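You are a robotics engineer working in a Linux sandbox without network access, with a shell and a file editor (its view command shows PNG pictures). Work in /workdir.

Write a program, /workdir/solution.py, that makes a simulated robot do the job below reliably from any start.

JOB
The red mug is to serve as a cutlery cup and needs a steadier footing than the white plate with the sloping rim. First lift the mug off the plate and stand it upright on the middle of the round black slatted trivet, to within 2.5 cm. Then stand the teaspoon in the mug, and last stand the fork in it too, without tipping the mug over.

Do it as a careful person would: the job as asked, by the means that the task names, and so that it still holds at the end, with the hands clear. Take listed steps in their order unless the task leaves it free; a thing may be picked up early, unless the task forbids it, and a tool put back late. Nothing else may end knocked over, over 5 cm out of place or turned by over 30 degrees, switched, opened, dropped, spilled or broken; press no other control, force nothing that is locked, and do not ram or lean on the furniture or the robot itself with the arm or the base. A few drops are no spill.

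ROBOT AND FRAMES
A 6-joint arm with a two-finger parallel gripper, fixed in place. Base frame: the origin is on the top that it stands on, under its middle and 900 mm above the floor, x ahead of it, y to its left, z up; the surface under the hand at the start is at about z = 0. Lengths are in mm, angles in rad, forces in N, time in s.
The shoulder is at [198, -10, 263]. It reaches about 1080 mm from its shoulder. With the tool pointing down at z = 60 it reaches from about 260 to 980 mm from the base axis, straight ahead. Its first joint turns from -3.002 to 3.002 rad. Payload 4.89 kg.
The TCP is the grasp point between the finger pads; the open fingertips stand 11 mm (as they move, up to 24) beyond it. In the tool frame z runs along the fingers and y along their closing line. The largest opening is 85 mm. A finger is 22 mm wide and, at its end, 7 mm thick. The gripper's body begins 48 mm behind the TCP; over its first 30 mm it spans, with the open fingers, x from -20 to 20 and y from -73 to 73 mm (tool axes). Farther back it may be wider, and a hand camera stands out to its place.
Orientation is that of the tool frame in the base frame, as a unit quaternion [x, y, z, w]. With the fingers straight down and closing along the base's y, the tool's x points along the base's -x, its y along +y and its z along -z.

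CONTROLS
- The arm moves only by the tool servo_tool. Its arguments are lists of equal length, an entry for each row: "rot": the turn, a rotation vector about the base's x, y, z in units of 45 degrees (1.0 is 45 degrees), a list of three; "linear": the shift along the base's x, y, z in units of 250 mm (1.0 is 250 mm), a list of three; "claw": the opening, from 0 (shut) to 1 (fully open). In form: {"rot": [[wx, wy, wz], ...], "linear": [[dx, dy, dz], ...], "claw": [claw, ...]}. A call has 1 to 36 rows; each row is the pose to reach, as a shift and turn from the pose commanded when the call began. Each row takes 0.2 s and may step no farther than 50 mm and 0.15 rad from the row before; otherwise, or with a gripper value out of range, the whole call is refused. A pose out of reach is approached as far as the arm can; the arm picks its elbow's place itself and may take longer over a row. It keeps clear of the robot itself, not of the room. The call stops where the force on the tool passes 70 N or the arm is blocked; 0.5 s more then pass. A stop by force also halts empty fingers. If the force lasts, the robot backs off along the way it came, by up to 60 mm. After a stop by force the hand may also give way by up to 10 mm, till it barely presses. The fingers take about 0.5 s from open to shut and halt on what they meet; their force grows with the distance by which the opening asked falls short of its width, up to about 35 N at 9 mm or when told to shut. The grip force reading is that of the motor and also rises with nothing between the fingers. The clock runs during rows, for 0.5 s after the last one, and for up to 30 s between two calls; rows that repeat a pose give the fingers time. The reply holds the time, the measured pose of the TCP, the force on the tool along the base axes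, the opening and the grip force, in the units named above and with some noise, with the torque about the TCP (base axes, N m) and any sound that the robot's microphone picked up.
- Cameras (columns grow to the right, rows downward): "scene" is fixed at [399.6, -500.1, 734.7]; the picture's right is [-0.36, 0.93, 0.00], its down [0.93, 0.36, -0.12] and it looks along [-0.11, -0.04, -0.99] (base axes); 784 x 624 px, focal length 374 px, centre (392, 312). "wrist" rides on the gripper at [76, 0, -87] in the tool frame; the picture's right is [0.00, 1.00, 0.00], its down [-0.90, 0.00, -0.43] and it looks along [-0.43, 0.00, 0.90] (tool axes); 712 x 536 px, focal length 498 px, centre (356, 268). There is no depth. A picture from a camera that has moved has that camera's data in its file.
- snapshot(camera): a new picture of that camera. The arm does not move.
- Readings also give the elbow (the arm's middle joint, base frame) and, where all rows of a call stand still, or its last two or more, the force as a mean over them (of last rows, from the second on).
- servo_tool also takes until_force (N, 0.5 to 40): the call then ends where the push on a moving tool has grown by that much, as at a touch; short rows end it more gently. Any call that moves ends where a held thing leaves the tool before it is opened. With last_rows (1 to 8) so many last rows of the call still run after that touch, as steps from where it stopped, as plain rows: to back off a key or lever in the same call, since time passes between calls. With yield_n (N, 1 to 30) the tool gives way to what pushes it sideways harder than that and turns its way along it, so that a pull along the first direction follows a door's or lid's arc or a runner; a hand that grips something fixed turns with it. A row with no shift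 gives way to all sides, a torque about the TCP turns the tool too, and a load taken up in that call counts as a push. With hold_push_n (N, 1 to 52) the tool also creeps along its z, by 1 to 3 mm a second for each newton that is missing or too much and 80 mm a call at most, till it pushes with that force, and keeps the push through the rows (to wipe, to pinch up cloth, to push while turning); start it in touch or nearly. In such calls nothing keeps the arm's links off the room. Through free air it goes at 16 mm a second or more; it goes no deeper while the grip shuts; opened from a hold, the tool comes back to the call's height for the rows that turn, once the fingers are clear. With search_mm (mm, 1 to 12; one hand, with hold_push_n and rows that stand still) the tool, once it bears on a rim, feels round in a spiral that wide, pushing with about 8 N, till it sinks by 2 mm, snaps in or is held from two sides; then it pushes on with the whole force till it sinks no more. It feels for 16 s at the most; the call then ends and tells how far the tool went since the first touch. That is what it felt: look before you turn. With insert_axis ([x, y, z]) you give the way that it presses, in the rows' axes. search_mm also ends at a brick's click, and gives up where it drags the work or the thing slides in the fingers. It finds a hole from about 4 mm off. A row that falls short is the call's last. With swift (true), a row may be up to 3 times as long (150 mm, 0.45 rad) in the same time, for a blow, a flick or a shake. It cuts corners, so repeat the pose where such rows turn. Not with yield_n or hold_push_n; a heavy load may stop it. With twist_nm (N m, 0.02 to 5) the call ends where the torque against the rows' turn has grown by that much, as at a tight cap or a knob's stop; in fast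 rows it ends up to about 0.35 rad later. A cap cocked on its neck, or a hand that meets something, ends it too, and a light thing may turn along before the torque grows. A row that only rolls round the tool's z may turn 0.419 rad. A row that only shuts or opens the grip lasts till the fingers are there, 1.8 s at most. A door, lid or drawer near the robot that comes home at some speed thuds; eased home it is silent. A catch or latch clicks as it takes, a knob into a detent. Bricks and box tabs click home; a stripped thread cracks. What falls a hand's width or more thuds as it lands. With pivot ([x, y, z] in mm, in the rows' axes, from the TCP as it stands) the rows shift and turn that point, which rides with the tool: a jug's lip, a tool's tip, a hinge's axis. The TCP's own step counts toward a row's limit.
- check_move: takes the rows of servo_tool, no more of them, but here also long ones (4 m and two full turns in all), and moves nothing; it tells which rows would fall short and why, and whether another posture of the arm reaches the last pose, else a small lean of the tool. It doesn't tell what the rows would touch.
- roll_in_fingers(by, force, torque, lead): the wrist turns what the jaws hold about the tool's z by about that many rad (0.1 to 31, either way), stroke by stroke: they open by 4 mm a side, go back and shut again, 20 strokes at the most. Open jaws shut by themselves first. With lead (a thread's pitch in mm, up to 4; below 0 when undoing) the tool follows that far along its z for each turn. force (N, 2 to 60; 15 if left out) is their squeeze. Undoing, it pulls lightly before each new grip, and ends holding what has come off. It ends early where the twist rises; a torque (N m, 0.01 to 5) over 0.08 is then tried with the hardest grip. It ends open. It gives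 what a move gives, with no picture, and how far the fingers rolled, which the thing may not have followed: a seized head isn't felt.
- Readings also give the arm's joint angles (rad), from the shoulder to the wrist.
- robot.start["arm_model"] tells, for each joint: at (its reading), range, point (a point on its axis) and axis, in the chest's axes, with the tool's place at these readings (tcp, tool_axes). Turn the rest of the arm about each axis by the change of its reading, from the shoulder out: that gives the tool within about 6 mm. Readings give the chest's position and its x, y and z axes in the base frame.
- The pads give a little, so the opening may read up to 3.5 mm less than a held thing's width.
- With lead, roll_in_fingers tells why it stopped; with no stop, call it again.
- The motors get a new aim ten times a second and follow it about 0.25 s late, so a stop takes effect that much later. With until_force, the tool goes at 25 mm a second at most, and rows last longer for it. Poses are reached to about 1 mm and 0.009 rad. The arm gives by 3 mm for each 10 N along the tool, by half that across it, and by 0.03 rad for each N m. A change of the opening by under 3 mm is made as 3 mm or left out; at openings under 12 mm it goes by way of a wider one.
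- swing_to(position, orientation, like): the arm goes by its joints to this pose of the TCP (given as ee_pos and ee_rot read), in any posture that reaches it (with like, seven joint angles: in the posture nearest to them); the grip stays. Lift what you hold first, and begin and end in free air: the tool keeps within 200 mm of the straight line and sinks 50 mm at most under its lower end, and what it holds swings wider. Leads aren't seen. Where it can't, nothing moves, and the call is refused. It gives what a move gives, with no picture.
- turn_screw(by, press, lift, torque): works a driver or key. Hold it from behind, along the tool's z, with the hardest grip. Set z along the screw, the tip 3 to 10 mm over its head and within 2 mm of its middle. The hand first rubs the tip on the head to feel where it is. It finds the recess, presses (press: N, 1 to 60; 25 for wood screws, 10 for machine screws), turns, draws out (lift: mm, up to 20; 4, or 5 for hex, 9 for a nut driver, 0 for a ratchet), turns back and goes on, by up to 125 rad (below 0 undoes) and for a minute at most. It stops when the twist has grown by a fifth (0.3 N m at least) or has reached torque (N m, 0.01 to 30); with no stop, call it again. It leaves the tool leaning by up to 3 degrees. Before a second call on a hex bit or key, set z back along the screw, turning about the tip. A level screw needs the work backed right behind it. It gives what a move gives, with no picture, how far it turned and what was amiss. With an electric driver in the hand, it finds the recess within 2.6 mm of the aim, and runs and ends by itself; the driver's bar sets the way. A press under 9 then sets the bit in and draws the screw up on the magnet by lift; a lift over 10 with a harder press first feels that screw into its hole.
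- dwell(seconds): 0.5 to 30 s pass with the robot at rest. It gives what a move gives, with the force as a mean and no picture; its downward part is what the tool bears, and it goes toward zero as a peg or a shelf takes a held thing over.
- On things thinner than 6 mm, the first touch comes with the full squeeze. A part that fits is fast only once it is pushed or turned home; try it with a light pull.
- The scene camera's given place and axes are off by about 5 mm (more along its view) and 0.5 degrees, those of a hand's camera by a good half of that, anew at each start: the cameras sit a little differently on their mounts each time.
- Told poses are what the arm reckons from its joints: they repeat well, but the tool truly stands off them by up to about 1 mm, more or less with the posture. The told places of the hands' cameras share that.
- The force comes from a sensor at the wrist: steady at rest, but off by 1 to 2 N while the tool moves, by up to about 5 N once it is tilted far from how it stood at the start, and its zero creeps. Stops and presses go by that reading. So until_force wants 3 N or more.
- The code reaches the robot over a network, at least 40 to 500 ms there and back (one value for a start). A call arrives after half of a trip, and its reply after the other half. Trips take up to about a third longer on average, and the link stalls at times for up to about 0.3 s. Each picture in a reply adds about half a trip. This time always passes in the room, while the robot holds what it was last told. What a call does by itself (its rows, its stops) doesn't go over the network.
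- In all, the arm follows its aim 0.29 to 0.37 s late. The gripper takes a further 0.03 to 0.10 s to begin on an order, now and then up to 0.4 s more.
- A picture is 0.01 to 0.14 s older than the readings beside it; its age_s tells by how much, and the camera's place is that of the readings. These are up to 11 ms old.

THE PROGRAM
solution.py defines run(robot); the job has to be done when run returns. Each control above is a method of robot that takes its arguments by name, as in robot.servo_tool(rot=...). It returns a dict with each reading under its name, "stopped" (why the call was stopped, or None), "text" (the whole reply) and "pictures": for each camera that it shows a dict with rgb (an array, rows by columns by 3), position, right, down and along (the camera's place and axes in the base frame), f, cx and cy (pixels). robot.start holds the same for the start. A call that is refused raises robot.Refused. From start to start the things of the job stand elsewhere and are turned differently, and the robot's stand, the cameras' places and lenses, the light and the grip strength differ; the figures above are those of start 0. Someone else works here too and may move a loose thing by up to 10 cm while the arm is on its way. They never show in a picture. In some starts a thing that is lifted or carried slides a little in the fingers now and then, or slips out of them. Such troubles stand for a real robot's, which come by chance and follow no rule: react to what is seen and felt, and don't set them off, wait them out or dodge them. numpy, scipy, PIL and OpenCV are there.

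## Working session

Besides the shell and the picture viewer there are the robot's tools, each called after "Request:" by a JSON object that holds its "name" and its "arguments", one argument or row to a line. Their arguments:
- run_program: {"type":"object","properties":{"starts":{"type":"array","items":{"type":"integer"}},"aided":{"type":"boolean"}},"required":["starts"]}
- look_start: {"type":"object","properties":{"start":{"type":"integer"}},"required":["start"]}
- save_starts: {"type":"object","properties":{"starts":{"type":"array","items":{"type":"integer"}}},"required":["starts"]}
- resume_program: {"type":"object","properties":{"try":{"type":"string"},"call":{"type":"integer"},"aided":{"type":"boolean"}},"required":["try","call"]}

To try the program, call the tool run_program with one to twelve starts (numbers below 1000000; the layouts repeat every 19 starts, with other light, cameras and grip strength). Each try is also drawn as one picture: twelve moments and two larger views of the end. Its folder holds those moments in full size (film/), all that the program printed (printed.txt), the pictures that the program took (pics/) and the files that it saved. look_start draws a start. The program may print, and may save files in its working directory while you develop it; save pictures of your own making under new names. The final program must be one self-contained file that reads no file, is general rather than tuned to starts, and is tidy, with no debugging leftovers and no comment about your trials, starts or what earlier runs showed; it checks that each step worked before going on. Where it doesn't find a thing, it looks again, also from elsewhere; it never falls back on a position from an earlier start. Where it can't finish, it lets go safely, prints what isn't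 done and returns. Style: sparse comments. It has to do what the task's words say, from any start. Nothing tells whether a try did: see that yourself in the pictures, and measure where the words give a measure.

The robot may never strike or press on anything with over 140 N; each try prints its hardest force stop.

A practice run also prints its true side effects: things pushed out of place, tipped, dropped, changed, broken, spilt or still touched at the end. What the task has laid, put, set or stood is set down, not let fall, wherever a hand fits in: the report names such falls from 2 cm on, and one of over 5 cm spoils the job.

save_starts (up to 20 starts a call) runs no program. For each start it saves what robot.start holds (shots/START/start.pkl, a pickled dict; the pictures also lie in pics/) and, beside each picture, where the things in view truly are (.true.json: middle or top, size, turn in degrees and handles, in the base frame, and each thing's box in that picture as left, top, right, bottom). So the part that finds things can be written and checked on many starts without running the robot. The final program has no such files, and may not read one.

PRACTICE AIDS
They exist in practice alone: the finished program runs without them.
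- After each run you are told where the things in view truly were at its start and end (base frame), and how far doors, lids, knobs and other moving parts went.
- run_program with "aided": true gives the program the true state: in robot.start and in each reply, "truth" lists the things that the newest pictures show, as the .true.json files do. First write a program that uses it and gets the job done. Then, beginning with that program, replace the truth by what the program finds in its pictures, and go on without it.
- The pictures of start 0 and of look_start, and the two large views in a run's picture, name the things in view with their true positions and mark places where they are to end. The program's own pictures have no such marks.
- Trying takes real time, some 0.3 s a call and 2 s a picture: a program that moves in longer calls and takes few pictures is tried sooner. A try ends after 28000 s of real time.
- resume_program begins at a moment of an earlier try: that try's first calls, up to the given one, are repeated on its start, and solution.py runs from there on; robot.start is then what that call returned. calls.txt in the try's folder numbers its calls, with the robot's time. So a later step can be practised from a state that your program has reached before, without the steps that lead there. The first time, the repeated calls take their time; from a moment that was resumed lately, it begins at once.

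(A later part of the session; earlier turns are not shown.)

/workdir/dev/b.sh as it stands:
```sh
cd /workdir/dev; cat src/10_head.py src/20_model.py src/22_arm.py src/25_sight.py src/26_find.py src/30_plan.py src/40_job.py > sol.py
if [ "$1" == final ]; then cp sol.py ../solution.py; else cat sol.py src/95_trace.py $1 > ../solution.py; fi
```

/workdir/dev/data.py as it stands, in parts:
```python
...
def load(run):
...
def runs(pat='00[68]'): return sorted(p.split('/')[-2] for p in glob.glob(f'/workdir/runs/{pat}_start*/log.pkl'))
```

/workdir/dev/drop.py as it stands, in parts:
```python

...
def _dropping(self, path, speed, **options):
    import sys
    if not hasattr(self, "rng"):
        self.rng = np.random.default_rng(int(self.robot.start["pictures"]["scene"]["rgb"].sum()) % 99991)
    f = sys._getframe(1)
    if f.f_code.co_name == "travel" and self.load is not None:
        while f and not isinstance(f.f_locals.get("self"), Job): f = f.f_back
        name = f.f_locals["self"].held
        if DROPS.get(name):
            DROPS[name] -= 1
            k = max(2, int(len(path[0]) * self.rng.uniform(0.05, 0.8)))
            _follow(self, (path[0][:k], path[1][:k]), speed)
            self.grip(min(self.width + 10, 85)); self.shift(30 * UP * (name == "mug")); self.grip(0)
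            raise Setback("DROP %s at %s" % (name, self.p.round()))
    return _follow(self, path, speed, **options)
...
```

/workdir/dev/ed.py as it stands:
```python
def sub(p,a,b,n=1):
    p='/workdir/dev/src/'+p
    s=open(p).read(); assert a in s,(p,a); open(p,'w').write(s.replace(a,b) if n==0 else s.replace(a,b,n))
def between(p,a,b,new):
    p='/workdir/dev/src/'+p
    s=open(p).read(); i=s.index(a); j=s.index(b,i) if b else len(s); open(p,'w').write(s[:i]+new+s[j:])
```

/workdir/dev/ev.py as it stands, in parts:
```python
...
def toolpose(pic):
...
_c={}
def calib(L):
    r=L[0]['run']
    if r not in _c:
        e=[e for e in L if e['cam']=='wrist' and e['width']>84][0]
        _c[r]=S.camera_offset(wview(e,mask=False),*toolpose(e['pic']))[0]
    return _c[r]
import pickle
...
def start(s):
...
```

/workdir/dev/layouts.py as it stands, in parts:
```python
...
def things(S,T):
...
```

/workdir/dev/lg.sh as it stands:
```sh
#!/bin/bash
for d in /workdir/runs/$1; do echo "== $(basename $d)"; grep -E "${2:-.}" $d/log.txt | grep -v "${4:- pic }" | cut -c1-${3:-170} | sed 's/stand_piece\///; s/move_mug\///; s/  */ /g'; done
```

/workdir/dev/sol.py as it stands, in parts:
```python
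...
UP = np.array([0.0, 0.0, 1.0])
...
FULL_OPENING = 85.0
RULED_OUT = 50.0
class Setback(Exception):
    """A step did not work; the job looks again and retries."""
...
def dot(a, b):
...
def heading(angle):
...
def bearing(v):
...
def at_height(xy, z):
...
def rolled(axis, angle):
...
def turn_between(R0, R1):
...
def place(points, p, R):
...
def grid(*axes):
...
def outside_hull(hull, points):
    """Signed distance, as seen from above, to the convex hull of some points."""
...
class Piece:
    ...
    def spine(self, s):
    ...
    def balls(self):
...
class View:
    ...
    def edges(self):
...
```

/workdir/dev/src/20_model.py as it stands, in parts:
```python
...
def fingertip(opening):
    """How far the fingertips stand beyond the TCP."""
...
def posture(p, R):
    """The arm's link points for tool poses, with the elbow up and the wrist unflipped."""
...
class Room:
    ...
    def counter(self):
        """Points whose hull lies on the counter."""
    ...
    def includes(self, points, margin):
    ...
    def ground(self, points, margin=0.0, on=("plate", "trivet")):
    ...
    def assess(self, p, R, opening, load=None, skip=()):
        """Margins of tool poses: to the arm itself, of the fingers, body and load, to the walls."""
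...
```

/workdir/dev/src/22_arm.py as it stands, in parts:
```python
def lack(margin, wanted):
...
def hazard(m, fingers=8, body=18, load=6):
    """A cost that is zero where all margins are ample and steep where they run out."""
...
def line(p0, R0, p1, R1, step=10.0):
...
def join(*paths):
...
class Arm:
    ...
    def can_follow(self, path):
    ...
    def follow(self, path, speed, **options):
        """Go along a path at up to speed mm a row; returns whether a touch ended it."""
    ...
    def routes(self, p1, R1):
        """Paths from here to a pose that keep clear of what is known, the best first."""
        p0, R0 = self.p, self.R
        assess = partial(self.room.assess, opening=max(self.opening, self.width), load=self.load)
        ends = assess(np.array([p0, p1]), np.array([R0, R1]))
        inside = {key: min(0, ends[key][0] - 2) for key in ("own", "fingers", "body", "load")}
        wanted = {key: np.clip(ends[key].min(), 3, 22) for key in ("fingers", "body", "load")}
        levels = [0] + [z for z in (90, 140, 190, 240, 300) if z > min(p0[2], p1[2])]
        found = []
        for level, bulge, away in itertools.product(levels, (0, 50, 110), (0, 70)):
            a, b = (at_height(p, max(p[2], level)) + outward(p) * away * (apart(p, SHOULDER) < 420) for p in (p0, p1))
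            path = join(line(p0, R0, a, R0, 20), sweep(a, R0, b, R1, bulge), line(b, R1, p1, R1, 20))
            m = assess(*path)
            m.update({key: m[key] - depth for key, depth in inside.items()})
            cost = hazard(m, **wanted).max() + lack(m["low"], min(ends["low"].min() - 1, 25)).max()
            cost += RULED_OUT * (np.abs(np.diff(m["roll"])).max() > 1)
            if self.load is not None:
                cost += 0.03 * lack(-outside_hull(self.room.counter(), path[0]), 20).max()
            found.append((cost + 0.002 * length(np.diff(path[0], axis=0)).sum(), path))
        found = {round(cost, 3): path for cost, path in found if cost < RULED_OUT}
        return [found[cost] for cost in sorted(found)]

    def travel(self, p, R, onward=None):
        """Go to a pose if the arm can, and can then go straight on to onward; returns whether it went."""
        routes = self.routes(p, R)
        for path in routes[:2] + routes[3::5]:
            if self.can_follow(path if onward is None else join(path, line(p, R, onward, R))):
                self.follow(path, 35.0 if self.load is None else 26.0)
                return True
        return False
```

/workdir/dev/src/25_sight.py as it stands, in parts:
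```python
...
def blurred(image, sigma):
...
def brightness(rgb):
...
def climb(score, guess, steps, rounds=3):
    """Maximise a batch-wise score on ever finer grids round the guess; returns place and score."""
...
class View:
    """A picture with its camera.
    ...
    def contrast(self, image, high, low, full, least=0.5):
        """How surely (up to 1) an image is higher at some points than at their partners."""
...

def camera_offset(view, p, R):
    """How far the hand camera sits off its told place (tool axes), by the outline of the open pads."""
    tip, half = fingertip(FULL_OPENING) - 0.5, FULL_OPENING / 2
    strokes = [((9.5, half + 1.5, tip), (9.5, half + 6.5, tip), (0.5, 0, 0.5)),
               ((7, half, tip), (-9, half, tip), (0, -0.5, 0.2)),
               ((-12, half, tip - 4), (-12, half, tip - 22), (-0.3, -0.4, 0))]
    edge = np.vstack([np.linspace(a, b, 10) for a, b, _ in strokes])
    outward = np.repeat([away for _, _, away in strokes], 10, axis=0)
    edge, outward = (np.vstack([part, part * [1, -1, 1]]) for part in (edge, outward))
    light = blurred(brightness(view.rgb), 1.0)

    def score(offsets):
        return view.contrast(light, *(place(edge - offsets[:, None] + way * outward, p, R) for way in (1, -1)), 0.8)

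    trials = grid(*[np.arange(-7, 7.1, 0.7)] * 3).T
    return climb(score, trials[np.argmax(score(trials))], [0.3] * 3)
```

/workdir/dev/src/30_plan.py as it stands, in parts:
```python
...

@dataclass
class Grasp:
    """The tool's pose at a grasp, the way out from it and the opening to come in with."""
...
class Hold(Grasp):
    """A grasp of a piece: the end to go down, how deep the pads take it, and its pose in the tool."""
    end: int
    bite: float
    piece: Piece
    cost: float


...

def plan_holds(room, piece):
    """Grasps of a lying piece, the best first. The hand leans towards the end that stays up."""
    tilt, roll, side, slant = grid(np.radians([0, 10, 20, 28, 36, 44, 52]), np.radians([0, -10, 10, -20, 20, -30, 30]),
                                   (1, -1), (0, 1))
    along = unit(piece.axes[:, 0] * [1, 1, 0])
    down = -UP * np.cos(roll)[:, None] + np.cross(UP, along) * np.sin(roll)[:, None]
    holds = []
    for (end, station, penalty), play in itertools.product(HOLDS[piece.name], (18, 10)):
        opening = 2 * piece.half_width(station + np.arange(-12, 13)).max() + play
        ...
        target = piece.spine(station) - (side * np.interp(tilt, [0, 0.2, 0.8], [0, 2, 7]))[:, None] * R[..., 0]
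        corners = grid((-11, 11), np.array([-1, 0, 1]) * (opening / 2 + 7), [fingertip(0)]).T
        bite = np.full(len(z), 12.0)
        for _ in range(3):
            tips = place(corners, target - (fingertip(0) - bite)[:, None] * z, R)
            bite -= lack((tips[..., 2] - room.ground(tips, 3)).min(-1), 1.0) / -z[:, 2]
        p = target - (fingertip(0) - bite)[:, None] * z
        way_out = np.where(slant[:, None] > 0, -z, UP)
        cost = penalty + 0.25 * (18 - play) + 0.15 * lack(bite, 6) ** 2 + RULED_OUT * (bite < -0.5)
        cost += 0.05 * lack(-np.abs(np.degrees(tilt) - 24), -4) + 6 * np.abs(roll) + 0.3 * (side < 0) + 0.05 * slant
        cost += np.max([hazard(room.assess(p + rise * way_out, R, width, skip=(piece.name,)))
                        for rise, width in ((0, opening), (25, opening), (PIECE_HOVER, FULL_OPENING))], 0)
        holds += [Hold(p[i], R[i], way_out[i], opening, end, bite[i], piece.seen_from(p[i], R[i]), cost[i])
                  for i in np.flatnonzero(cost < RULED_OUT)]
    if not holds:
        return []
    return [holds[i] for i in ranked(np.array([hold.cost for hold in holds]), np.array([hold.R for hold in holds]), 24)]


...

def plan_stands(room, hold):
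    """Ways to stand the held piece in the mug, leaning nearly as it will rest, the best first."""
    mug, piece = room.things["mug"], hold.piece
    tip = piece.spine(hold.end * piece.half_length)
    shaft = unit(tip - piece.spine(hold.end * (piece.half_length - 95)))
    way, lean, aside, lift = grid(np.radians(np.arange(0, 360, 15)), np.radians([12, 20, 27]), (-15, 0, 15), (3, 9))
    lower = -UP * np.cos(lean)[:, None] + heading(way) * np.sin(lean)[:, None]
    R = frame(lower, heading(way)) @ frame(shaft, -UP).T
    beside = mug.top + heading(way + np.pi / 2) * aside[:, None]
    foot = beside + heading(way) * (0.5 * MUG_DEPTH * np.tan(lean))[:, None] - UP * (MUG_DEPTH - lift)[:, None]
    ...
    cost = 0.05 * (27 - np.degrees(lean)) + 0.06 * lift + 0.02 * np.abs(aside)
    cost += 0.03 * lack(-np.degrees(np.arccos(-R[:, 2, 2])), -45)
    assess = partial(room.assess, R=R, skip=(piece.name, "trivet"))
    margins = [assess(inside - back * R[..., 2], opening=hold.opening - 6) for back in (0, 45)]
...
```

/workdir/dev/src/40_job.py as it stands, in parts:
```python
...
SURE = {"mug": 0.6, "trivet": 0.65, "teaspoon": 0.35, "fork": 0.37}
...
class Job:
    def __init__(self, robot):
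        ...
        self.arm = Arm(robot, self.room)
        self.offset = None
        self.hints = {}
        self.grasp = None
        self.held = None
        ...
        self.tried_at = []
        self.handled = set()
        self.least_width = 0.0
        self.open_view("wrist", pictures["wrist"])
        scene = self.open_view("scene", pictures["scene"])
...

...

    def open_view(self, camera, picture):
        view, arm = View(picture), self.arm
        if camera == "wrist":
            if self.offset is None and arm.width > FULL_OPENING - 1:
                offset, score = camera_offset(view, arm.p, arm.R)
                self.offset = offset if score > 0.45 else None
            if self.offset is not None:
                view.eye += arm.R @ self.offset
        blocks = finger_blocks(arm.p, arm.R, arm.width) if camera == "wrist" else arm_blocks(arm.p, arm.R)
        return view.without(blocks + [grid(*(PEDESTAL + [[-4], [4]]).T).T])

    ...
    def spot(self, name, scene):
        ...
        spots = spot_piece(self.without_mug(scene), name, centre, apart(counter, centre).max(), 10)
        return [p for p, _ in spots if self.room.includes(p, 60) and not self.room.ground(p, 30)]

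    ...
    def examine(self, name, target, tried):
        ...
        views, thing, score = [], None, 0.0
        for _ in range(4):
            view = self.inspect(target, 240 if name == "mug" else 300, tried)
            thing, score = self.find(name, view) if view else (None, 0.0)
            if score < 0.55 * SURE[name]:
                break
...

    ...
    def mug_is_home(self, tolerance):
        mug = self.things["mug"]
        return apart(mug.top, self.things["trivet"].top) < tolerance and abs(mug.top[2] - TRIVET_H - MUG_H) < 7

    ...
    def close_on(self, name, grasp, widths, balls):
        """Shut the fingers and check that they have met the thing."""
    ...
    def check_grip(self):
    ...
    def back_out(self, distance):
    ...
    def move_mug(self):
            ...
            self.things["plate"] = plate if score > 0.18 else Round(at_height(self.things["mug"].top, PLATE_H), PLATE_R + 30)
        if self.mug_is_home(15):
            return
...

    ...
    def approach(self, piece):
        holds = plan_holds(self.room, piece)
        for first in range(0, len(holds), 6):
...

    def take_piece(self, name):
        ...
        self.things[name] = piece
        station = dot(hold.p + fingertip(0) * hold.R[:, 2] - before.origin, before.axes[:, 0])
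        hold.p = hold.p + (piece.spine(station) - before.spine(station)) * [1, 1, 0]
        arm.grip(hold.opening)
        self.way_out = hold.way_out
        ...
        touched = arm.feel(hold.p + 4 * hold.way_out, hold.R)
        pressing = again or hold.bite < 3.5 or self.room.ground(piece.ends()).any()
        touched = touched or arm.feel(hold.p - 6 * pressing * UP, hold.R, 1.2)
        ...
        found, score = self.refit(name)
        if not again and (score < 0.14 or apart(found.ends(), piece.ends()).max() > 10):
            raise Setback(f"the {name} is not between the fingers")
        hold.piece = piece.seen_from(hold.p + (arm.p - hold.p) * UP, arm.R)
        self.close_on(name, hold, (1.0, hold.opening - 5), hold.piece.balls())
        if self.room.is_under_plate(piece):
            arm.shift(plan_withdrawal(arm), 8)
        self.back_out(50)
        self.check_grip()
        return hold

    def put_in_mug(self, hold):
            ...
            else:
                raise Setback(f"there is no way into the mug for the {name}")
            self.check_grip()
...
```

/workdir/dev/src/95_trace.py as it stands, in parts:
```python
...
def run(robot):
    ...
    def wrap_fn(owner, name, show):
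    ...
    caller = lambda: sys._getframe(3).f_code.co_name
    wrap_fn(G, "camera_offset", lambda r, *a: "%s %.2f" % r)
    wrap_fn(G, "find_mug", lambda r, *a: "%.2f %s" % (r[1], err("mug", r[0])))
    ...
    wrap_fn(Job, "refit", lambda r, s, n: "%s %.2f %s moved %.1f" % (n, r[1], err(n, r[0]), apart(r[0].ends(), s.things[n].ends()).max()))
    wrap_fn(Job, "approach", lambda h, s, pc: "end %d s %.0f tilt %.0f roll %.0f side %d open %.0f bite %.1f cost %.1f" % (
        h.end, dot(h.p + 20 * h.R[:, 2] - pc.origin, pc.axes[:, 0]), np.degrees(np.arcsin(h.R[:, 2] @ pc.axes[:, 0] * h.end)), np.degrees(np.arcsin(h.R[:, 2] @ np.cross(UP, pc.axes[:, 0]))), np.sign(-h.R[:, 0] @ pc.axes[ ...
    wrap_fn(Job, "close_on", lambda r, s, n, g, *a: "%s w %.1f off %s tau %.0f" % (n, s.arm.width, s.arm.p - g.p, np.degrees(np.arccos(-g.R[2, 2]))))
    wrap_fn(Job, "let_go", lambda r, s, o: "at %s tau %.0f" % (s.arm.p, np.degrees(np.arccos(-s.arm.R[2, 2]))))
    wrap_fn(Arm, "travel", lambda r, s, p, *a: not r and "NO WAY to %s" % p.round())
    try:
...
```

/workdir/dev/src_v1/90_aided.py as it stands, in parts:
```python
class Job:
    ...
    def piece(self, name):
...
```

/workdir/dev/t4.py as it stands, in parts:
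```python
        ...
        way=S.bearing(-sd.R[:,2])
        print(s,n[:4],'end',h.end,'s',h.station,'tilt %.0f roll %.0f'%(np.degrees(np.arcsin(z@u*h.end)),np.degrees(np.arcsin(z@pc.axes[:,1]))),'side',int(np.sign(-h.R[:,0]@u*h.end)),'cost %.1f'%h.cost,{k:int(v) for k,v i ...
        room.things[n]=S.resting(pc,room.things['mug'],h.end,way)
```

View /workdir/dev/a.png

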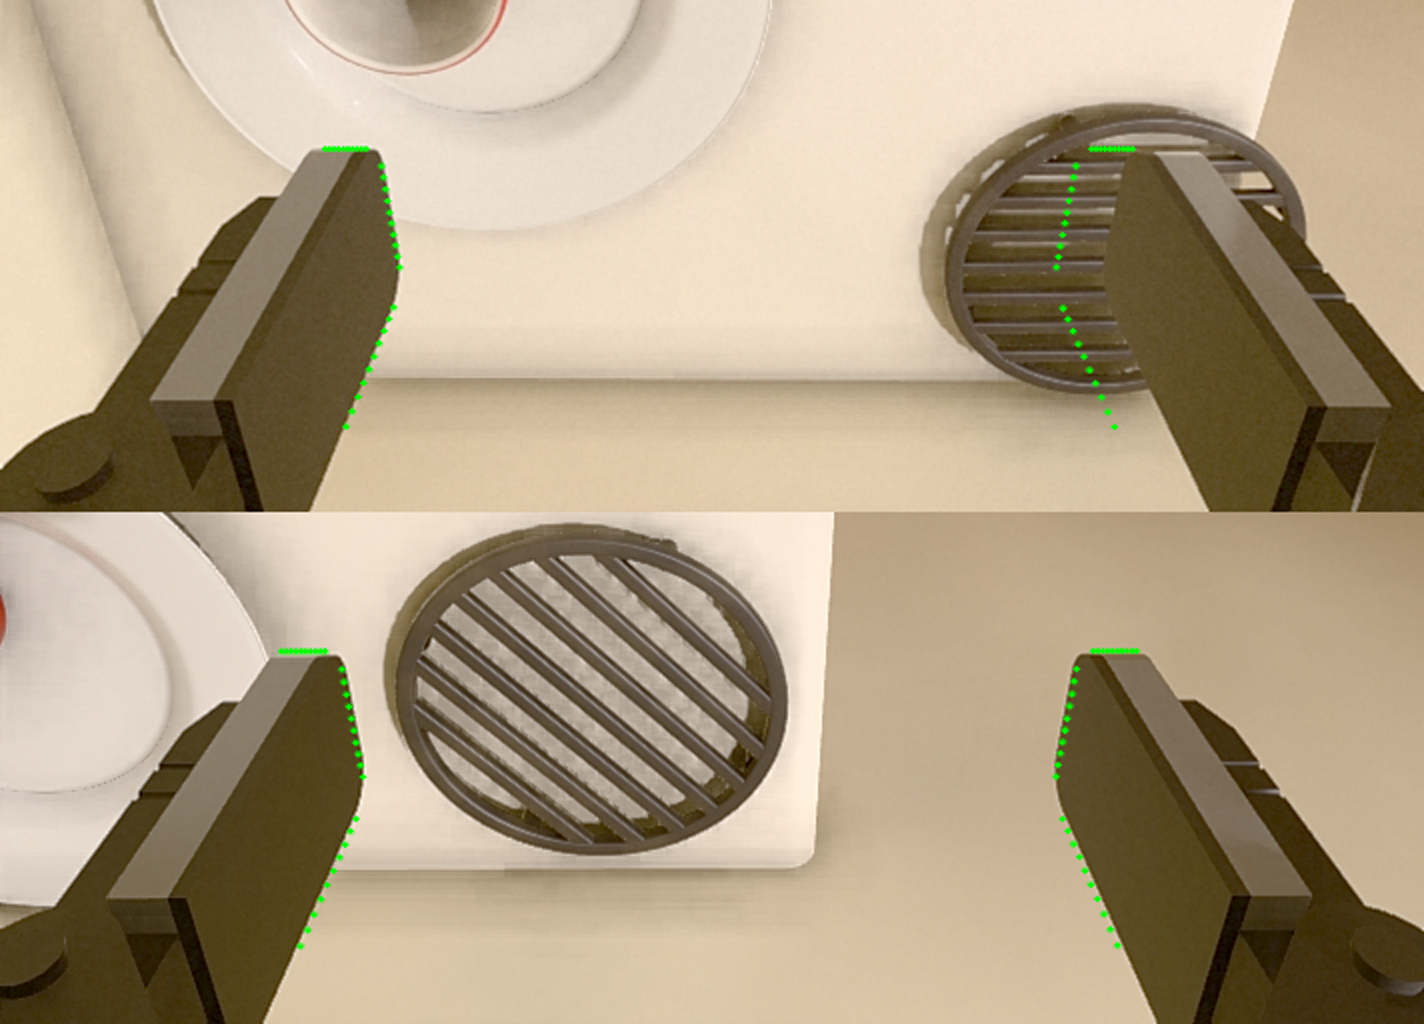

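```bash
cd /workdir/dev; cat > e1.py <<'E'
from ed import *
between('25_sight.py','def camera_offset',None,'''def camera_offset(pictures, p, R):
    """How far the hand camera sits off its told place (tool axes), by the outline of the open pads.

    The pads stand still in all pictures, so they stand out in the mean; p and R belong to the first picture.
    """
    tip, half = fingertip(FULL_OPENING) - 0.5, FULL_OPENING / 2
    strokes = [((9.5, half + 1.5, tip), (9.5, half + 6.5, tip), (0.5, 0, 0.5)),
               ((7, half, tip), (-9, half, tip), (0, -0.5, 0.2)),
               ((-12, half, tip - 4), (-12, half, tip - 22), (-0.3, -0.4, 0))]
    edge = np.vstack([np.linspace(a, b, 10) for a, b, _ in strokes])
    outside = np.repeat([away for _, _, away in strokes], 10, axis=0)
    view = View(pictures[0])
    light = blurred(brightness(np.mean([picture["rgb"] for picture in pictures], 0, np.float32)), 1.0)

    def score(offsets):
        pads = [[place((edge + way * outside) * [1, side, 1] - offsets[:, None], p, R) for way in (1, -1)]
                for side in (1, -1)]
        return np.sqrt(np.prod([np.maximum(view.contrast(light, *pad, 0.8), 0) for pad in pads], 0))

    trials = grid(*[np.arange(-7, 7.1, 0.7)] * 3).T
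    return climb(score, trials[np.argmax(score(trials))], [0.3] * 3)


''')
between('40_job.py','    def open_view','        blocks = finger','''    def open_view(self, camera, picture):
        view, arm = View(picture), self.arm
        if camera == "wrist":
            if arm.width > FULL_OPENING - 1 and len(self.pad_pictures) < 8:
                self.pad_pictures.append(picture)
                offset, score = camera_offset(self.pad_pictures, *self.first_pose)
                self.offset = offset if score > 0.4 else self.offset
            view.eye += arm.R @ self.offset
''')
sub('40_job.py','''        self.offset = None
''','''        self.first_pose = self.arm.p, self.arm.R
        self.pad_pictures = []
        self.offset = np.zeros(3)
''')
sub('40_job.py','MUG_H) < 7','MUG_H) < 12')
sub('40_job.py','mug_is_home(15)','mug_is_home(17)',0)
E
python e1.py; ./b.sh; python - <<'E'
s=open('ev.py').read()
a=s.index("        e=[e for e in L if e['cam']=='wrist' and e['width']>84][0]"); b=s.index("    return _c[r]")
s=s[:a]+"""        P=[e['pic'] for e in L if e['cam']=='wrist' and e['width']>84][:7]
        _c[r]=S.camera_offset(P,*toolpose(P[0]))[0]
"""+s[b:]
open('ev.py','w').write(s)
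E
python - <<'E'
from ev import *
for r in runs('01[34]'):
    s=int(r.split('start')[1]); st,p,R=start(s); L=load(r)
    P=[st['pictures']['wrist']]+[e['pic'] for e in L if e['cam']=='wrist' and e['width']>84]
    print(r,*['%s %.2f'%S.camera_offset(P[:n],p,R) for n in (1,2,3,4,8)])
E
```

```text
013_start0 [-0.2 -0.4  5.3] 0.66 [-0.7 -0.6  5.6] 0.67 [-0.7 -0.7  5.6] 0.66 [-0.7 -0.7  5.6] 0.68 [-0.1 -0.3  5.3] 0.60
013_start1 [ 0.9 -0.8  0.9] 0.77 [ 0.9 -0.8  0.9] 0.75 [ 0.9 -0.8  0.9] 0.76 [ 0.9 -0.8  0.9] 0.77 [ 0.8 -0.8  0.9] 0.72
013_start18 [ 1.6 -1.4 -1.8] 0.79 [ 1.6 -1.4 -1.8] 0.74 [ 1.6 -1.4 -1.8] 0.76 [ 1.6 -1.4 -1.8] 0.76 [ 1.6 -1.3 -1.7] 0.72
013_start2 [ 0.3 -1.8 -0.5] 0.77 [ 0.3 -1.7 -0.5] 0.71 [ 0.3 -1.7 -0.5] 0.77 [ 0.3 -1.8 -0.5] 0.79 [ 0.2 -1.8 -0.4] 0.72
013_start3 [0.7 1.2 0.7] 0.70 [0.7 1.2 0.7] 0.72 [0.6 1.2 0.7] 0.74 [0.6 1.2 0.7] 0.77 [0.6 1.2 0.6] 0.75
013_start4 [-0.4  0.7  2.8] 0.86 [-0.3  0.8  2.7] 0.82 [-0.3  0.7  2.8] 0.79 [-0.3  0.7  2.8] 0.81 [-0.4  0.7  2.8] 0.67
014_start10 [-2.5 -0.2 -4.5] 0.76 [-2.5 -0.2 -4.5] 0.75 [-2.5 -0.2 -4.5] 0.77 [-2.5 -0.2 -4.4] 0.78 [-2.6 -0.2 -4.2] 0.72
014_start11 [-0.4 -1.7 -1. ] 0.38 [-1.5 -2.1 -0.8] 0.53 [-1.6 -2.1 -0.6] 0.63 [-1.7 -2.1 -0.6] 0.67 [-1.7 -2.1 -0.5] 0.63
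014_start12 [ 3.3 -1.9 -3.4] 0.50 [-2.1 -4.5  3.6] 0.65 [-2.1 -4.5  3.9] 0.71 [-2.1 -4.5  3.9] 0.72 [-2.1 -4.5  3.9] 0.66
014_start18 [ 1.6 -1.4 -1.8] 0.79 [ 1.7 -1.4 -1.9] 0.74 [ 1.6 -1.4 -1.8] 0.76 [ 1.6 -1.4 -1.8] 0.76 [ 1.6 -1.3 -1.7] 0.72
014_start6 [ 4.1 -1.  -1. ] 0.85 [ 4.2 -1.1 -1.1] 0.76 [ 4.2 -1.1 -1.1] 0.79 [ 4.2 -1.1 -1.1] 0.79 [ 4.1 -1.1 -0.9] 0.72
014_start8 [ 0.7  1.2 -1.1] 0.54 [ 0.9  1.2 -1. ] 0.56 [1.9 1.2 0.2] 0.69 [1.8 1.2 0.1] 0.72 [1.7 1.2 0.3] 0.69
014_start9 [-3.9  1.1 -1.5] 0.62 [-2.9  1.1 -0.4] 0.63 [-2.8  1.1 -0.4] 0.73 [-2.9  1.1 -0.3] 0.76 [-3.   1.1 -0.2] 0.72
```

Request:
{"name": "run_program", "arguments": {
  "starts": [12,13,14,15,16,17,7],
  "aided": true
}}

```text
start 12: the program ran to its end; ended at 319 s after 168 calls; force stops 0; side effects: clean teaspoon on the floor; clean teaspoon was dropped, not set down; picture: runs/015_start12/film.png
truly, at the start (base frame, mm): mug middle [532.0, -231.0, 54.0], turned -180.0 degrees; trivet middle [752.0, 87.0, 9.0], turned 91.0 degrees; teaspoon middle [365.0, 41.0, 7.0], turned -129.0 degrees; clean mug top [550.0, -231.0, 13.0], turned -180.0 degrees; fork middle [305.0, -106.0, 11.0], turned -24.0 degrees; dinner plate middle [589.0, -230.0, 13.0], turned -180.0 degrees; egg cup middle [369.0, -350.0, 31.0], turned 180.0 degrees
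truly, at the end (base frame, mm): mug middle [731.0, 84.0, 66.0], turned 180.0 degrees; trivet middle [752.0, 87.0, 9.0], turned 91.0 degrees; teaspoon middle [455.0, 156.0, -893.0], turned 120.0 degrees; clean mug top [749.0, 84.0, 25.0], turned 180.0 degrees; fork middle [305.0, -106.0, 11.0], turned -24.0 degrees; dinner plate middle [589.0, -230.0, 13.0], turned -180.0 degrees
Setback: stopped in row 6: the held thing left the tool; the commanded pose is now the measured one.
Setback: stopped in row 5: the held thing left the tool; the commanded pose is now the measured one.
Setback: the teaspoon is not between the fingers.
Setback: the fingers missed the teaspoon.
Setback: the fingers missed the teaspoon.
Setback: the fingers missed the teaspoon.
Setback: the fingers missed the teaspoon.
Not done: stand the teaspoon in the mug; stand the fork in the mug.

start 13: the program ran to its end; ended at 154 s after 75 calls; force stops 0; side effects: none; picture: runs/015_start13/film.png
truly, at the start (base frame, mm): mug middle [548.0, -256.0, 54.0], turned -180.0 degrees; trivet middle [734.0, 39.0, 9.0], turned -5.0 degrees; teaspoon middle [378.0, -23.0, 7.0], turned 174.0 degrees; clean mug top [566.0, -256.0, 13.0], turned -180.0 degrees; fork middle [298.0, -225.0, 11.0], turned -82.0 degrees; egg cup middle [364.0, -350.0, 31.0], turned 180.0 degrees; dinner plate middle [584.0, -230.0, 13.0], turned 180.0 degrees
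truly, at the end (base frame, mm): mug middle [715.0, 35.0, 66.0], turned 180.0 degrees; trivet middle [734.0, 39.0, 9.0], turned -5.0 degrees; teaspoon middle [750.0, 25.0, 87.0], turned 120.0 degrees; clean mug top [733.0, 35.0, 25.0], turned 180.0 degrees; fork middle [757.0, 32.0, 104.0], turned -15.0 degrees; dinner plate middle [584.0, -230.0, 13.0], turned -180.0 degrees
Done. The mug stands 2 mm from the trivet's middle, with the teaspoon and the fork in it.

start 14: the program ran to its end; ended at 177 s after 77 calls; force stops 0; side effects: none; picture: runs/015_start14/film.png
truly, at the start (base frame, mm): mug middle [560.0, -200.0, 54.0], turned -180.0 degrees; trivet middle [702.0, 99.0, 9.0], turned 124.0 degrees; teaspoon middle [374.0, 68.0, 7.0], turned -97.0 degrees; clean mug top [578.0, -200.0, 13.0], turned -180.0 degrees; fork middle [256.0, -169.0, 11.0], turned -63.0 degrees; dinner plate middle [572.0, -180.0, 13.0], turned 180.0 degrees; egg cup middle [352.0, -300.0, 31.0], turned 180.0 degrees
truly, at the end (base frame, mm): mug middle [682.0, 96.0, 66.0], turned 180.0 degrees; trivet middle [702.0, 99.0, 9.0], turned 124.0 degrees; teaspoon middle [709.0, 83.0, 86.0], turned 134.0 degrees; clean mug top [700.0, 96.0, 25.0], turned 180.0 degrees; fork middle [725.0, 90.0, 105.0], turned -32.0 degrees; dinner plate middle [572.0, -180.0, 13.0], turned -180.0 degrees
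Done. The mug stands 1 mm from the trivet's middle, with the teaspoon and the fork in it.

start 15: the program ran to its end; ended at 155 s after 81 calls; force stops 0; side effects: none; picture: runs/015_start15/film.png
truly, at the start (base frame, mm): mug middle [545.0, -250.0, 54.0], turned 180.0 degrees; trivet middle [510.0, 67.0, 9.0], turned -80.0 degrees; teaspoon middle [350.0, -131.0, 7.0], turned 115.0 degrees; clean mug top [563.0, -250.0, 13.0], turned 180.0 degrees; fork middle [297.0, -292.0, 11.0], turned -179.0 degrees; dinner plate middle [566.0, -230.0, 13.0], turned 180.0 degrees
truly, at the end (base frame, mm): mug middle [492.0, 64.0, 66.0], turned 180.0 degrees; trivet middle [510.0, 67.0, 9.0], turned -80.0 degrees; teaspoon middle [520.0, 53.0, 85.0], turned 133.0 degrees; clean mug top [510.0, 64.0, 25.0], turned 180.0 degrees; fork middle [519.0, 49.0, 110.0], turned -49.0 degrees; dinner plate middle [566.0, -230.0, 13.0], turned 180.0 degrees
Done. The mug stands 1 mm from the trivet's middle, with the teaspoon and the fork in it.

start 16: the program ran to its end; ended at 190 s after 107 calls; force stops 0; side effects: none; picture: runs/015_start16/film.png
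truly, at the start (base frame, mm): mug middle [266.0, -440.0, 54.0], turned 136.0 degrees; trivet middle [567.0, -318.0, 9.0], turned -129.0 degrees; teaspoon middle [339.0, -71.0, 7.0], turned -24.0 degrees; clean mug top [279.0, -453.0, 13.0], turned 136.0 degrees; fork middle [233.0, -233.0, 11.0], turned -135.0 degrees
truly, at the end (base frame, mm): mug middle [549.0, -307.0, 66.0], turned 136.0 degrees; trivet middle [567.0, -318.0, 9.0], turned -129.0 degrees; teaspoon middle [559.0, -326.0, 84.0], turned -65.0 degrees; clean mug top [562.0, -319.0, 25.0], turned 136.0 degrees; fork middle [582.0, -336.0, 105.0], turned -53.0 degrees; dinner plate middle [304.0, -417.0, 13.0], turned 135.0 degrees
Setback: the teaspoon is not between the fingers.
Done. The mug stands 5 mm from the trivet's middle, with the teaspoon and the fork in it.

start 17: the program ran to its end; ended at 141 s after 75 calls; force stops 0; side effects: none; picture: runs/015_start17/film.png
truly, at the start (base frame, mm): mug middle [659.0, -208.0, 54.0], turned -180.0 degrees; trivet middle [641.0, 69.0, 9.0], turned -83.0 degrees; teaspoon middle [423.0, 60.0, 7.0], turned 92.0 degrees; clean mug top [677.0, -208.0, 13.0], turned -180.0 degrees; fork middle [305.0, -156.0, 11.0], turned -110.0 degrees; egg cup middle [456.0, -300.0, 31.0], turned 180.0 degrees; dinner plate middle [676.0, -180.0, 13.0], turned 180.0 degrees
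truly, at the end (base frame, mm): mug middle [622.0, 67.0, 66.0], turned 180.0 degrees; trivet middle [641.0, 69.0, 9.0], turned -83.0 degrees; teaspoon middle [649.0, 56.0, 85.0], turned 117.0 degrees; fork middle [621.0, 86.0, 105.0], turned 123.0 degrees; dinner plate middle [676.0, -180.0, 13.0], turned 180.0 degrees
Done. The mug stands 3 mm from the trivet's middle, with the teaspoon and the fork in it.

start 7: the program ran to its end; ended at 170 s after 91 calls; force stops 0; side effects: none; picture: runs/015_start7/film.png
truly, at the start (base frame, mm): mug middle [602.0, -183.0, 54.0], turned 179.0 degrees; trivet middle [620.0, 30.0, 9.0], turned 180.0 degrees; teaspoon middle [450.0, 50.0, 7.0], turned -90.0 degrees; clean mug top [620.0, -183.0, 13.0], turned 179.0 degrees; fork middle [440.0, -150.0, 11.0], turned -90.0 degrees; dinner plate middle [620.0, -230.0, 13.0], turned 180.0 degrees; egg cup middle [400.0, -350.0, 31.0], turned 180.0 degrees
truly, at the end (base frame, mm): mug middle [601.0, 27.0, 66.0], turned 179.0 degrees; trivet middle [620.0, 30.0, 9.0], turned -180.0 degrees; teaspoon middle [635.0, 20.0, 85.0], turned 120.0 degrees; clean mug top [619.0, 27.0, 25.0], turned 179.0 degrees; fork middle [642.0, 38.0, 104.0], turned 13.0 degrees; dinner plate middle [620.0, -230.0, 13.0], turned 180.0 degrees
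Setback: the teaspoon is not between the fingers.
Done. The mug stands 4 mm from the trivet's middle, with the teaspoon and the fork in it.
```

```bash
cd /workdir/dev; ./lg.sh 015_start12 . 190 'xxxx' | tail -n +32 | head -75;  ./lg.sh '015_start1[6]' 'approach|refit|close_on|##|STOP|examine|WAY' | head -12; ./lg.sh '015_start7' 'approach|refit|close_on|##|STOP|examine|WAY' | head -12
```

```text
 43 camera_offset [-2.1 -4.5 3.9] 0.64
 43 find fork 0.22 err [-357.6 457.5 -136.3] face 1.0 tilt 0
 48 pic 10 wrist locate/examine [682. 208. 177.]
 48 camera_offset [-2.1 -4.5 3.9] 0.62
 48 find fork 0.26 err [ 372.1 -397.5 91.8] face 1.0 tilt 0
 51 pic 11 wrist locate/examine [637. 256. 198.]
 51 find fork 0.18 err [-237.2 -451.7 164.1] face 0.9 tilt 0
 51 examine fork 0.18 err [-237.2 -451.7 164.1] face 0.9 tilt 0
 56 pic 12 wrist locate/examine [464. -43. 196.]
 56 find fork 0.26 err [-164.6 -36. 8.8] face 1.0 tilt 0
 62 pic 13 wrist locate/examine [365. 17. 204.]
 62 find fork 0.49 err [-1.5 -2.1 -2.1] face 1.0 tilt 0
 67 pic 14 wrist locate/examine [ 311. -104. 206.]
 67 find fork 0.63 err [-1.4 -3.5 -1.6] face 1.0 tilt 0
 67 examine fork 0.63 err [-1.4 -3.5 -1.6] face 1.0 tilt 0
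 67 pic 15 scene locate/places [ 311. -104. 206.]
 77 pic 16 wrist locate/examine [353. 4. 201.]
 77 find teaspoon 0.46 err [1. 2. 2.4] face 1.0 tilt 0
 77 examine teaspoon 0.46 err [1. 2. 2.4] face 1.0 tilt 0
 85 approach end 1 s -16 tilt 28 roll -0 side 1 open 26 bite 3.2 cost 1.2
 85 pic 17 wrist take_piece/refit [383. 58. 102.]
 85 refit teaspoon 0.40 err [3.7 0.1 2.1] face 1.0 tilt 0 moved 4.6
 94 STOP stopped in row 6: the force on the tool changed by as much a [] at [379.5 57.8 26.3] w 25.6 F [0.0, 0.1, 1.8]
 95 pic 18 wrist take_piece/refit [380. 58. 26.]
 95 refit teaspoon 0.18 err [ 6. -0.5 2. ] face 1.0 tilt 0 moved 2.6
 98 close_on teaspoon w 7.0 off [ 0.2 0. -0.6] tau 28
 100 STOP stopped in row 6: the held thing left the tool; the commande [] at [379. 57.6 77. ] w 0.0 F [-0.4, -0.4, 1.0]
 100 ## Setback: stopped in row 6: the held thing left the tool; the commanded pose is now the measured one.
 108 pic 19 wrist locate/examine [387. 62. 196.]
 108 find teaspoon 0.39 err [3.5 0.1 2.1] face 1.0 tilt 0
 114 pic 20 wrist locate/examine [362. 16. 200.]
 114 find teaspoon 0.40 err [5.4 2.4 2.2] face 0.9 tilt 0
 114 examine teaspoon 0.46 err [ 2.7 -0.1 3. ] face 0.9 tilt 0
 123 approach end 1 s -17 tilt 20 roll 0 side 1 open 26 bite 4.3 cost 0.4
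 123 pic 21 wrist take_piece/refit [395. 75. 102.]
 123 refit teaspoon 0.40 err [2.8 0.1 2.2] face 1.0 tilt 0 moved 1.3
 131 pic 22 wrist take_piece/refit [394. 76. 27.]
 131 refit teaspoon 0.26 err [ 5.6 -0.8 2. ] face 1.0 tilt 0 moved 3.0
 134 close_on teaspoon w 7.0 off [-0.9 0.6 -0.2] tau 20
 139 STOP stopped in row 5: the held thing left the tool; the commande [] at [461.2 90.6 138.2] w 0.0 F [-0.7, -0.3, 1.1]
 139 ## Setback: stopped in row 5: the held thing left the tool; the commanded pose is now the measured one.
 146 pic 23 wrist locate/examine [469. 95. 196.]
 146 find teaspoon 0.36 err [-1.2 0. 10.2] face 1.0 tilt 13
 152 pic 24 wrist locate/examine [408. 140. 201.]
 152 find teaspoon 0.38 err [-0.4 -2.6 10. ] face 1.0 tilt 13
 152 examine teaspoon 0.39 err [-0.7 -2.5 10.4] face 1.0 tilt 13
 162 approach end 1 s -17 tilt 20 roll -0 side 1 open 26 bite 4.0 cost 0.6
 162 pic 25 wrist take_piece/refit [442. 175. 103.]
 162 refit teaspoon 0.24 err [-3.9 -0.4 10.2] face 1.0 tilt 13 moved 4.6
 171 pic 26 wrist take_piece/refit [440. 178. 27.]
 171 refit teaspoon 0.11 err [-4.7 -2.5 10.2] face 1.0 tilt 13 moved 3.3
 171 ## Setback: the teaspoon is not between the fingers.
 180 pic 27 wrist locate/examine [447. 164. 207.]
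 180 find teaspoon 0.42 err [-0.9 -0.6 10.3] face 1.0 tilt 13
 185 pic 28 wrist locate/examine [432. 109. 200.]
 185 find teaspoon 0.40 err [-1. -2. 10.2] face 1.0 tilt 13
 185 examine teaspoon 0.44 err [-1.2 -2.1 10.3] face 1.0 tilt 13
 195 approach end 1 s -17 tilt 20 roll 0 side 1 open 26 bite 3.9 cost 0.7
 195 pic 29 wrist take_piece/refit [440. 176. 103.]
 195 refit teaspoon 0.26 err [-4.7 -0.9 10.2] face 1.0 tilt 13 moved 3.9
 204 pic 30 wrist take_piece/refit [439. 178. 21.]
 204 refit teaspoon 0.10 err [-4. 0.5 9.9] face 1.0 tilt 13 moved 4.6
 209 ## Setback: the fingers missed the teaspoon.
 215 pic 31 wrist locate/examine [446. 164. 207.]
 215 find teaspoon 0.39 err [ 1.6 -0.2 10.1] face 1.0 tilt 13
 221 pic 32 wrist locate/examine [437. 110. 202.]
 221 find teaspoon 0.42 err [-0.9 -2.4 10.3] face 1.0 tilt 13
 221 examine teaspoon 0.45 err [-1.1 -2. 10.4] face 1.0 tilt 13
 230 approach end 1 s -17 tilt 20 roll 0 side 1 open 26 bite 3.9 cost 0.7
 230 pic 33 wrist take_piece/refit [441. 175. 102.]
 230 refit teaspoon 0.25 err [-4.5 -0.8 10.2] face 1.0 tilt 13 moved 3.8
 239 pic 34 wrist take_piece/refit [439. 178. 21.]
 239 refit teaspoon 0.10 err [-3.9 0.9 10. ] face 1.0 tilt 13 moved 4.8
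 243 ## Setback: the fingers missed the teaspoon.
 250 pic 35 wrist locate/examine [446. 164. 206.]
== 015_start16
 17 close_on mug w 77.2 off [0.4 0.2 0.2] tau 0
 26 STOP stopped in row 8: the force on the tool changed by as much a [] at [ 563.6 -318.6 92.8] w 77.2 F [0.0, 0.6, -2.5]
 36 examine fork 0.57 err [ 2.5 0.3 -2.3] face 1.0 tilt 0
 50 examine teaspoon 0.46 err [ 0.8 -1. 2. ] face 1.0 tilt 0
 57 approach end -1 s 7 tilt 20 roll 0 side -1 open 23 bite 9.1 cost 1.8
 57 refit teaspoon 0.43 err [-0. -0.2 2.4] face 1.0 tilt 0 moved 1.6
 65 refit teaspoon 0.01 err [ 39.9 -72.8 19.6] face 1.0 tilt 18 moved 10.3
 65 ## Setback: the teaspoon is not between the fingers.
 78 examine teaspoon 0.58 err [-0.5 -1.4 3.2] face 1.0 tilt 18
 84 approach end -1 s 5 tilt 28 roll -0 side -1 open 23 bite 9.9 cost 1.8
 84 refit teaspoon 0.49 err [-0.5 -0.2 2.9] face 1.0 tilt 18 moved 1.4
== 015_start7
 15 close_on mug w 77.6 off [-0.1 -0.1 0.6] tau 0
 23 STOP stopped in row 9: the force on the tool changed by as much a [] at [620.5 27. 93. ] w 77.6 F [0.0, -0.1, -2.4]
 34 examine fork 0.58 err [ 2.5 -0.2 -2.3] face 1.0 tilt 0
 43 examine teaspoon 0.54 err [-0.5 0.4 2. ] face 1.0 tilt 0
 53 approach end 1 s -17 tilt 28 roll -0 side 1 open 26 bite 2.9 cost 1.4
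 53 refit teaspoon 0.31 err [ 1.3 -1.7 2. ] face 1.0 tilt 0 moved 3.0
 62 STOP stopped in row 8: the force on the tool changed by as much a [] at [448.5 74.5 25.6] w 26.1 F [0.1, -0.4, 2.1]
 64 refit teaspoon 0.01 err [16.2 52.5 10.7] face 1.0 tilt 18 moved 18.0
 64 ## Setback: the teaspoon is not between the fingers.
 72 examine teaspoon 0.49 err [-1.3 -1.6 3.2] face 1.0 tilt 18
 80 approach end 1 s -17 tilt 20 roll 0 side 1 open 26 bite 4.0 cost 0.6
```

View /workdir/runs/015_start12/film.png

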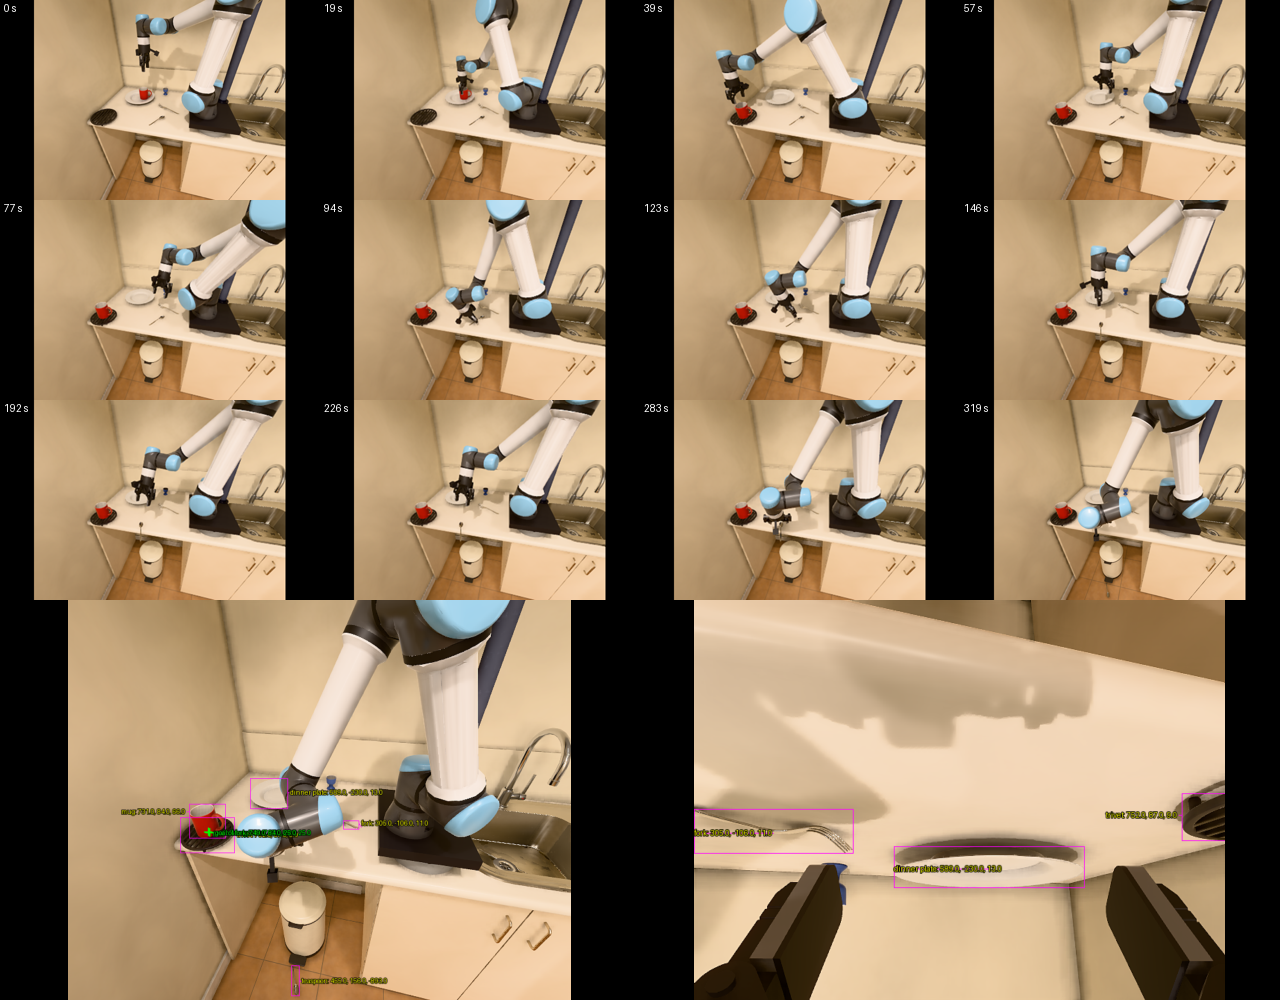

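```bash
cd /workdir/dev; cat > e1.py <<'E'
from ed import *
between('30_plan.py','HOLDS = ','@dataclass\nclass Grasp','''HOLDS = {"teaspoon": ((-1, 12, 0), (1, -20, 1), (1, -36, 1.5), (1, -55, 3), (-1, 47, 5)),
         "fork": ((-1, 6, 0), (1, -20, 2), (1, -40, 2.5), (1, -72, 4), (-1, 48, 5))}


''')
sub('30_plan.py','''    """A grasp of a piece: the end to go down, how deep the pads take it, and its pose in the tool."""
    end: int
''','''    """A grasp of a piece: the end to go down, the place along it, how deep the pads take it, its pose in the tool."""
    end: int
    station: float
''')
sub('30_plan.py','opening, end, bite[i]','opening, end, station, bite[i]')
sub('30_plan.py','def plan_holds(room, piece):','def plan_holds(room, piece, failed):')
sub('30_plan.py','''        cost = penalty + 0.25 * (18 - play)''','''        penalty += 3 * failed.count((piece.name, station))
        cost = penalty + 0.25 * (18 - play)''')
sub('30_plan.py','''    cost += 0.03 * lack(-np.degrees(np.arccos(-R[:, 2, 2])), -45)
''','''    cost += 0.03 * lack(-np.degrees(np.arccos(-R[:, 2, 2])), -45) + 0.2 * turn_between(R, hold.R)
''')
sub('30_plan.py','''def plan_stands''','''def plan_carries(arm, R):
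    """Low paths that bring a held piece near the mug and turn it towards R, well away from the counter's edges."""
    room, p0, R0 = arm.room, arm.p, arm.R
    turn = np.angle(np.exp(1j * (bearing(R[:, 1]) - bearing(R0[:, 1]))))
    way, distance, yaw = grid(np.radians(np.arange(0, 360, 15)), (130, 170, 210, 260), (turn, turn - np.sign(turn) * 2 * np.pi, 0))
    goals = at_height(room.things["mug"].top, p0[2]) + heading(way) * distance[:, None]
    t = np.linspace(0, 1, 21)[1:]
    p = p0 + t[:, None] * (goals - p0)[:, None]
    Rs = rolled(UP, yaw[:, None] * t ** 1.5) @ R0
    margins = room.assess(p, Rs, arm.width, arm.load)
    depth = -outside_hull(room.counter(), p + Rs @ arm.load[:, :3].mean(0))
    cost = hazard(margins, 12, 18, 12).max(-1) + RULED_OUT * (np.abs(np.diff(margins["roll"])).max(-1) > 1)
    cost += 0.03 * lack(depth[:, -1], 150) + 0.02 * lack(depth, 60).mean(-1) + 0.01 * distance + 0.2 * np.abs(yaw)
    cost += 0.8 * np.abs(margins["roll"][:, -1] - posture(goals[0] * [0, 0, 1] + room.things["mug"].top, R)["roll"])
    return [(p[i], Rs[i]) for i in np.argsort(cost)[:4] if cost[i] < 15]


def plan_stands''')
sub('30_plan.py','posture(goals[0] * [0, 0, 1] + room.things["mug"].top, R)["roll"]','posture(stand.over, stand.R)["roll"]')
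sub('30_plan.py','def plan_carries(arm, R):','def plan_carries(arm, stand):')
sub('30_plan.py','and turn it towards R, well','and turn it as it is to go in, well')
sub('30_plan.py','bearing(R[:, 1]) - bearing(R0','bearing(stand.R[:, 1]) - bearing(R0')
sub('40_job.py','plan_holds(self.room, piece)','plan_holds(self.room, piece, self.failed_holds)')
sub('40_job.py','''        self.handled = set()
''','''        self.handled = set()
        self.failed_holds = []
''')
sub('40_job.py','''        station = dot(hold.p + fingertip(0) * hold.R[:, 2] - before.origin, before.axes[:, 0])
        hold.p = hold.p + (piece.spine(station) - before.spine(station)) * [1, 1, 0]
''','''        hold.p = hold.p + (piece.spine(hold.station) - before.spine(hold.station)) * [1, 1, 0]
''')
sub('40_job.py','''        self.close_on(name, hold, (1.0, hold.opening - 5), hold.piece.balls())
''','''        self.failed_holds.append((name, hold.station))
        self.close_on(name, hold, (1.0, hold.opening - 5), hold.piece.balls())
        self.failed_holds.pop()
''')
sub('40_job.py','''pressing = again or hold.bite < 3.5 or''','''pressing = again or name in self.handled or hold.bite < 3.5 or''')
sub('40_job.py','score < 0.14 or','score < 0.08 or')
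sub('40_job.py','self.back_out(50)\n        self.check_grip()','self.back_out(45)\n        self.check_grip()')
sub('40_job.py','''        for _ in range(4):
            stands = plan_stands(self.room, hold)
''','''        for stand in plan_stands(self.room, hold)[:1]:
            arm.take_first(plan_carries(arm, stand))
        for _ in range(4):
            stands = plan_stands(self.room, hold)
''')
sub('40_job.py','''                raise Setback(f"there is no way into''','''                self.failed_holds.append((name, hold.station))
                raise Setback(f"there is no way into''')
between('22_arm.py','    def travel',None,'''    def take_first(self, paths, onward=None):
        """Follow the first path that the arm can, and from whose end it can go straight on; returns whether it went."""
        for path in paths:
            p, R = path[0][-1], path[1][-1]
            if self.can_follow(path if onward is None else join(path, line(p, R, onward, R))):
                self.follow(path, 35.0 if self.load is None else 26.0)
                return True
        return False

    def travel(self, p, R, onward=None):
        routes = self.routes(p, R)
        return self.take_first(routes[:2] + routes[3::5], onward)


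''')
sub('22_arm.py','''                cost += 0.03 * lack(-outside_hull(self.room.counter(), path[0]), 20).max()''','''                held = path[0] + path[1] @ self.load[:, :3].mean(0)
                cost += 0.03 * lack(-outside_hull(self.room.counter(), held), 0.5 * held[:, 2]).max()''')
sub('40_job.py','''        return [p for p, _ in spots if self.room.includes(p, 60) and not self.room.ground(p, 30)]''','''        spots = [p for p, _ in spots if self.room.includes(p, 60) and not self.room.ground(p, 30)]
        return sorted(spots, key=lambda p: not self.room.includes(p, 10))''')
sub('40_job.py','if score < 0.55 * SURE[name]:','if score < (0.55 if name in self.handled else 0.75) * SURE[name]:')
sub('95_trace.py','''"end %d s %.0f tilt''','''"end %d s %d tilt''')
sub('95_trace.py','dot(h.p + 20 * h.R[:, 2] - pc.origin, pc.axes[:, 0])','h.station')
sub('95_trace.py','''    wrap_fn(Arm, "travel"''','''    wrap_fn(Arm, "take_first", lambda r, s, *a: s.load is not None and "%s to %s" % (r, s.p.round()))
    wrap_fn(Arm, "travel"''')
sub('95_trace.py','''    wrap_fn(G, "camera_offset", lambda r, *a: "%s %.2f" % r)''','''    wrap_fn(G, "camera_offset", lambda r, P, *a: len(P) in (1, 4) and "%s %.2f" % r)''')
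E
python e1.py; sed -i 's/== "travel"/== "take_first"/' drop.py; ./b.sh
```

```text
(no output)
```

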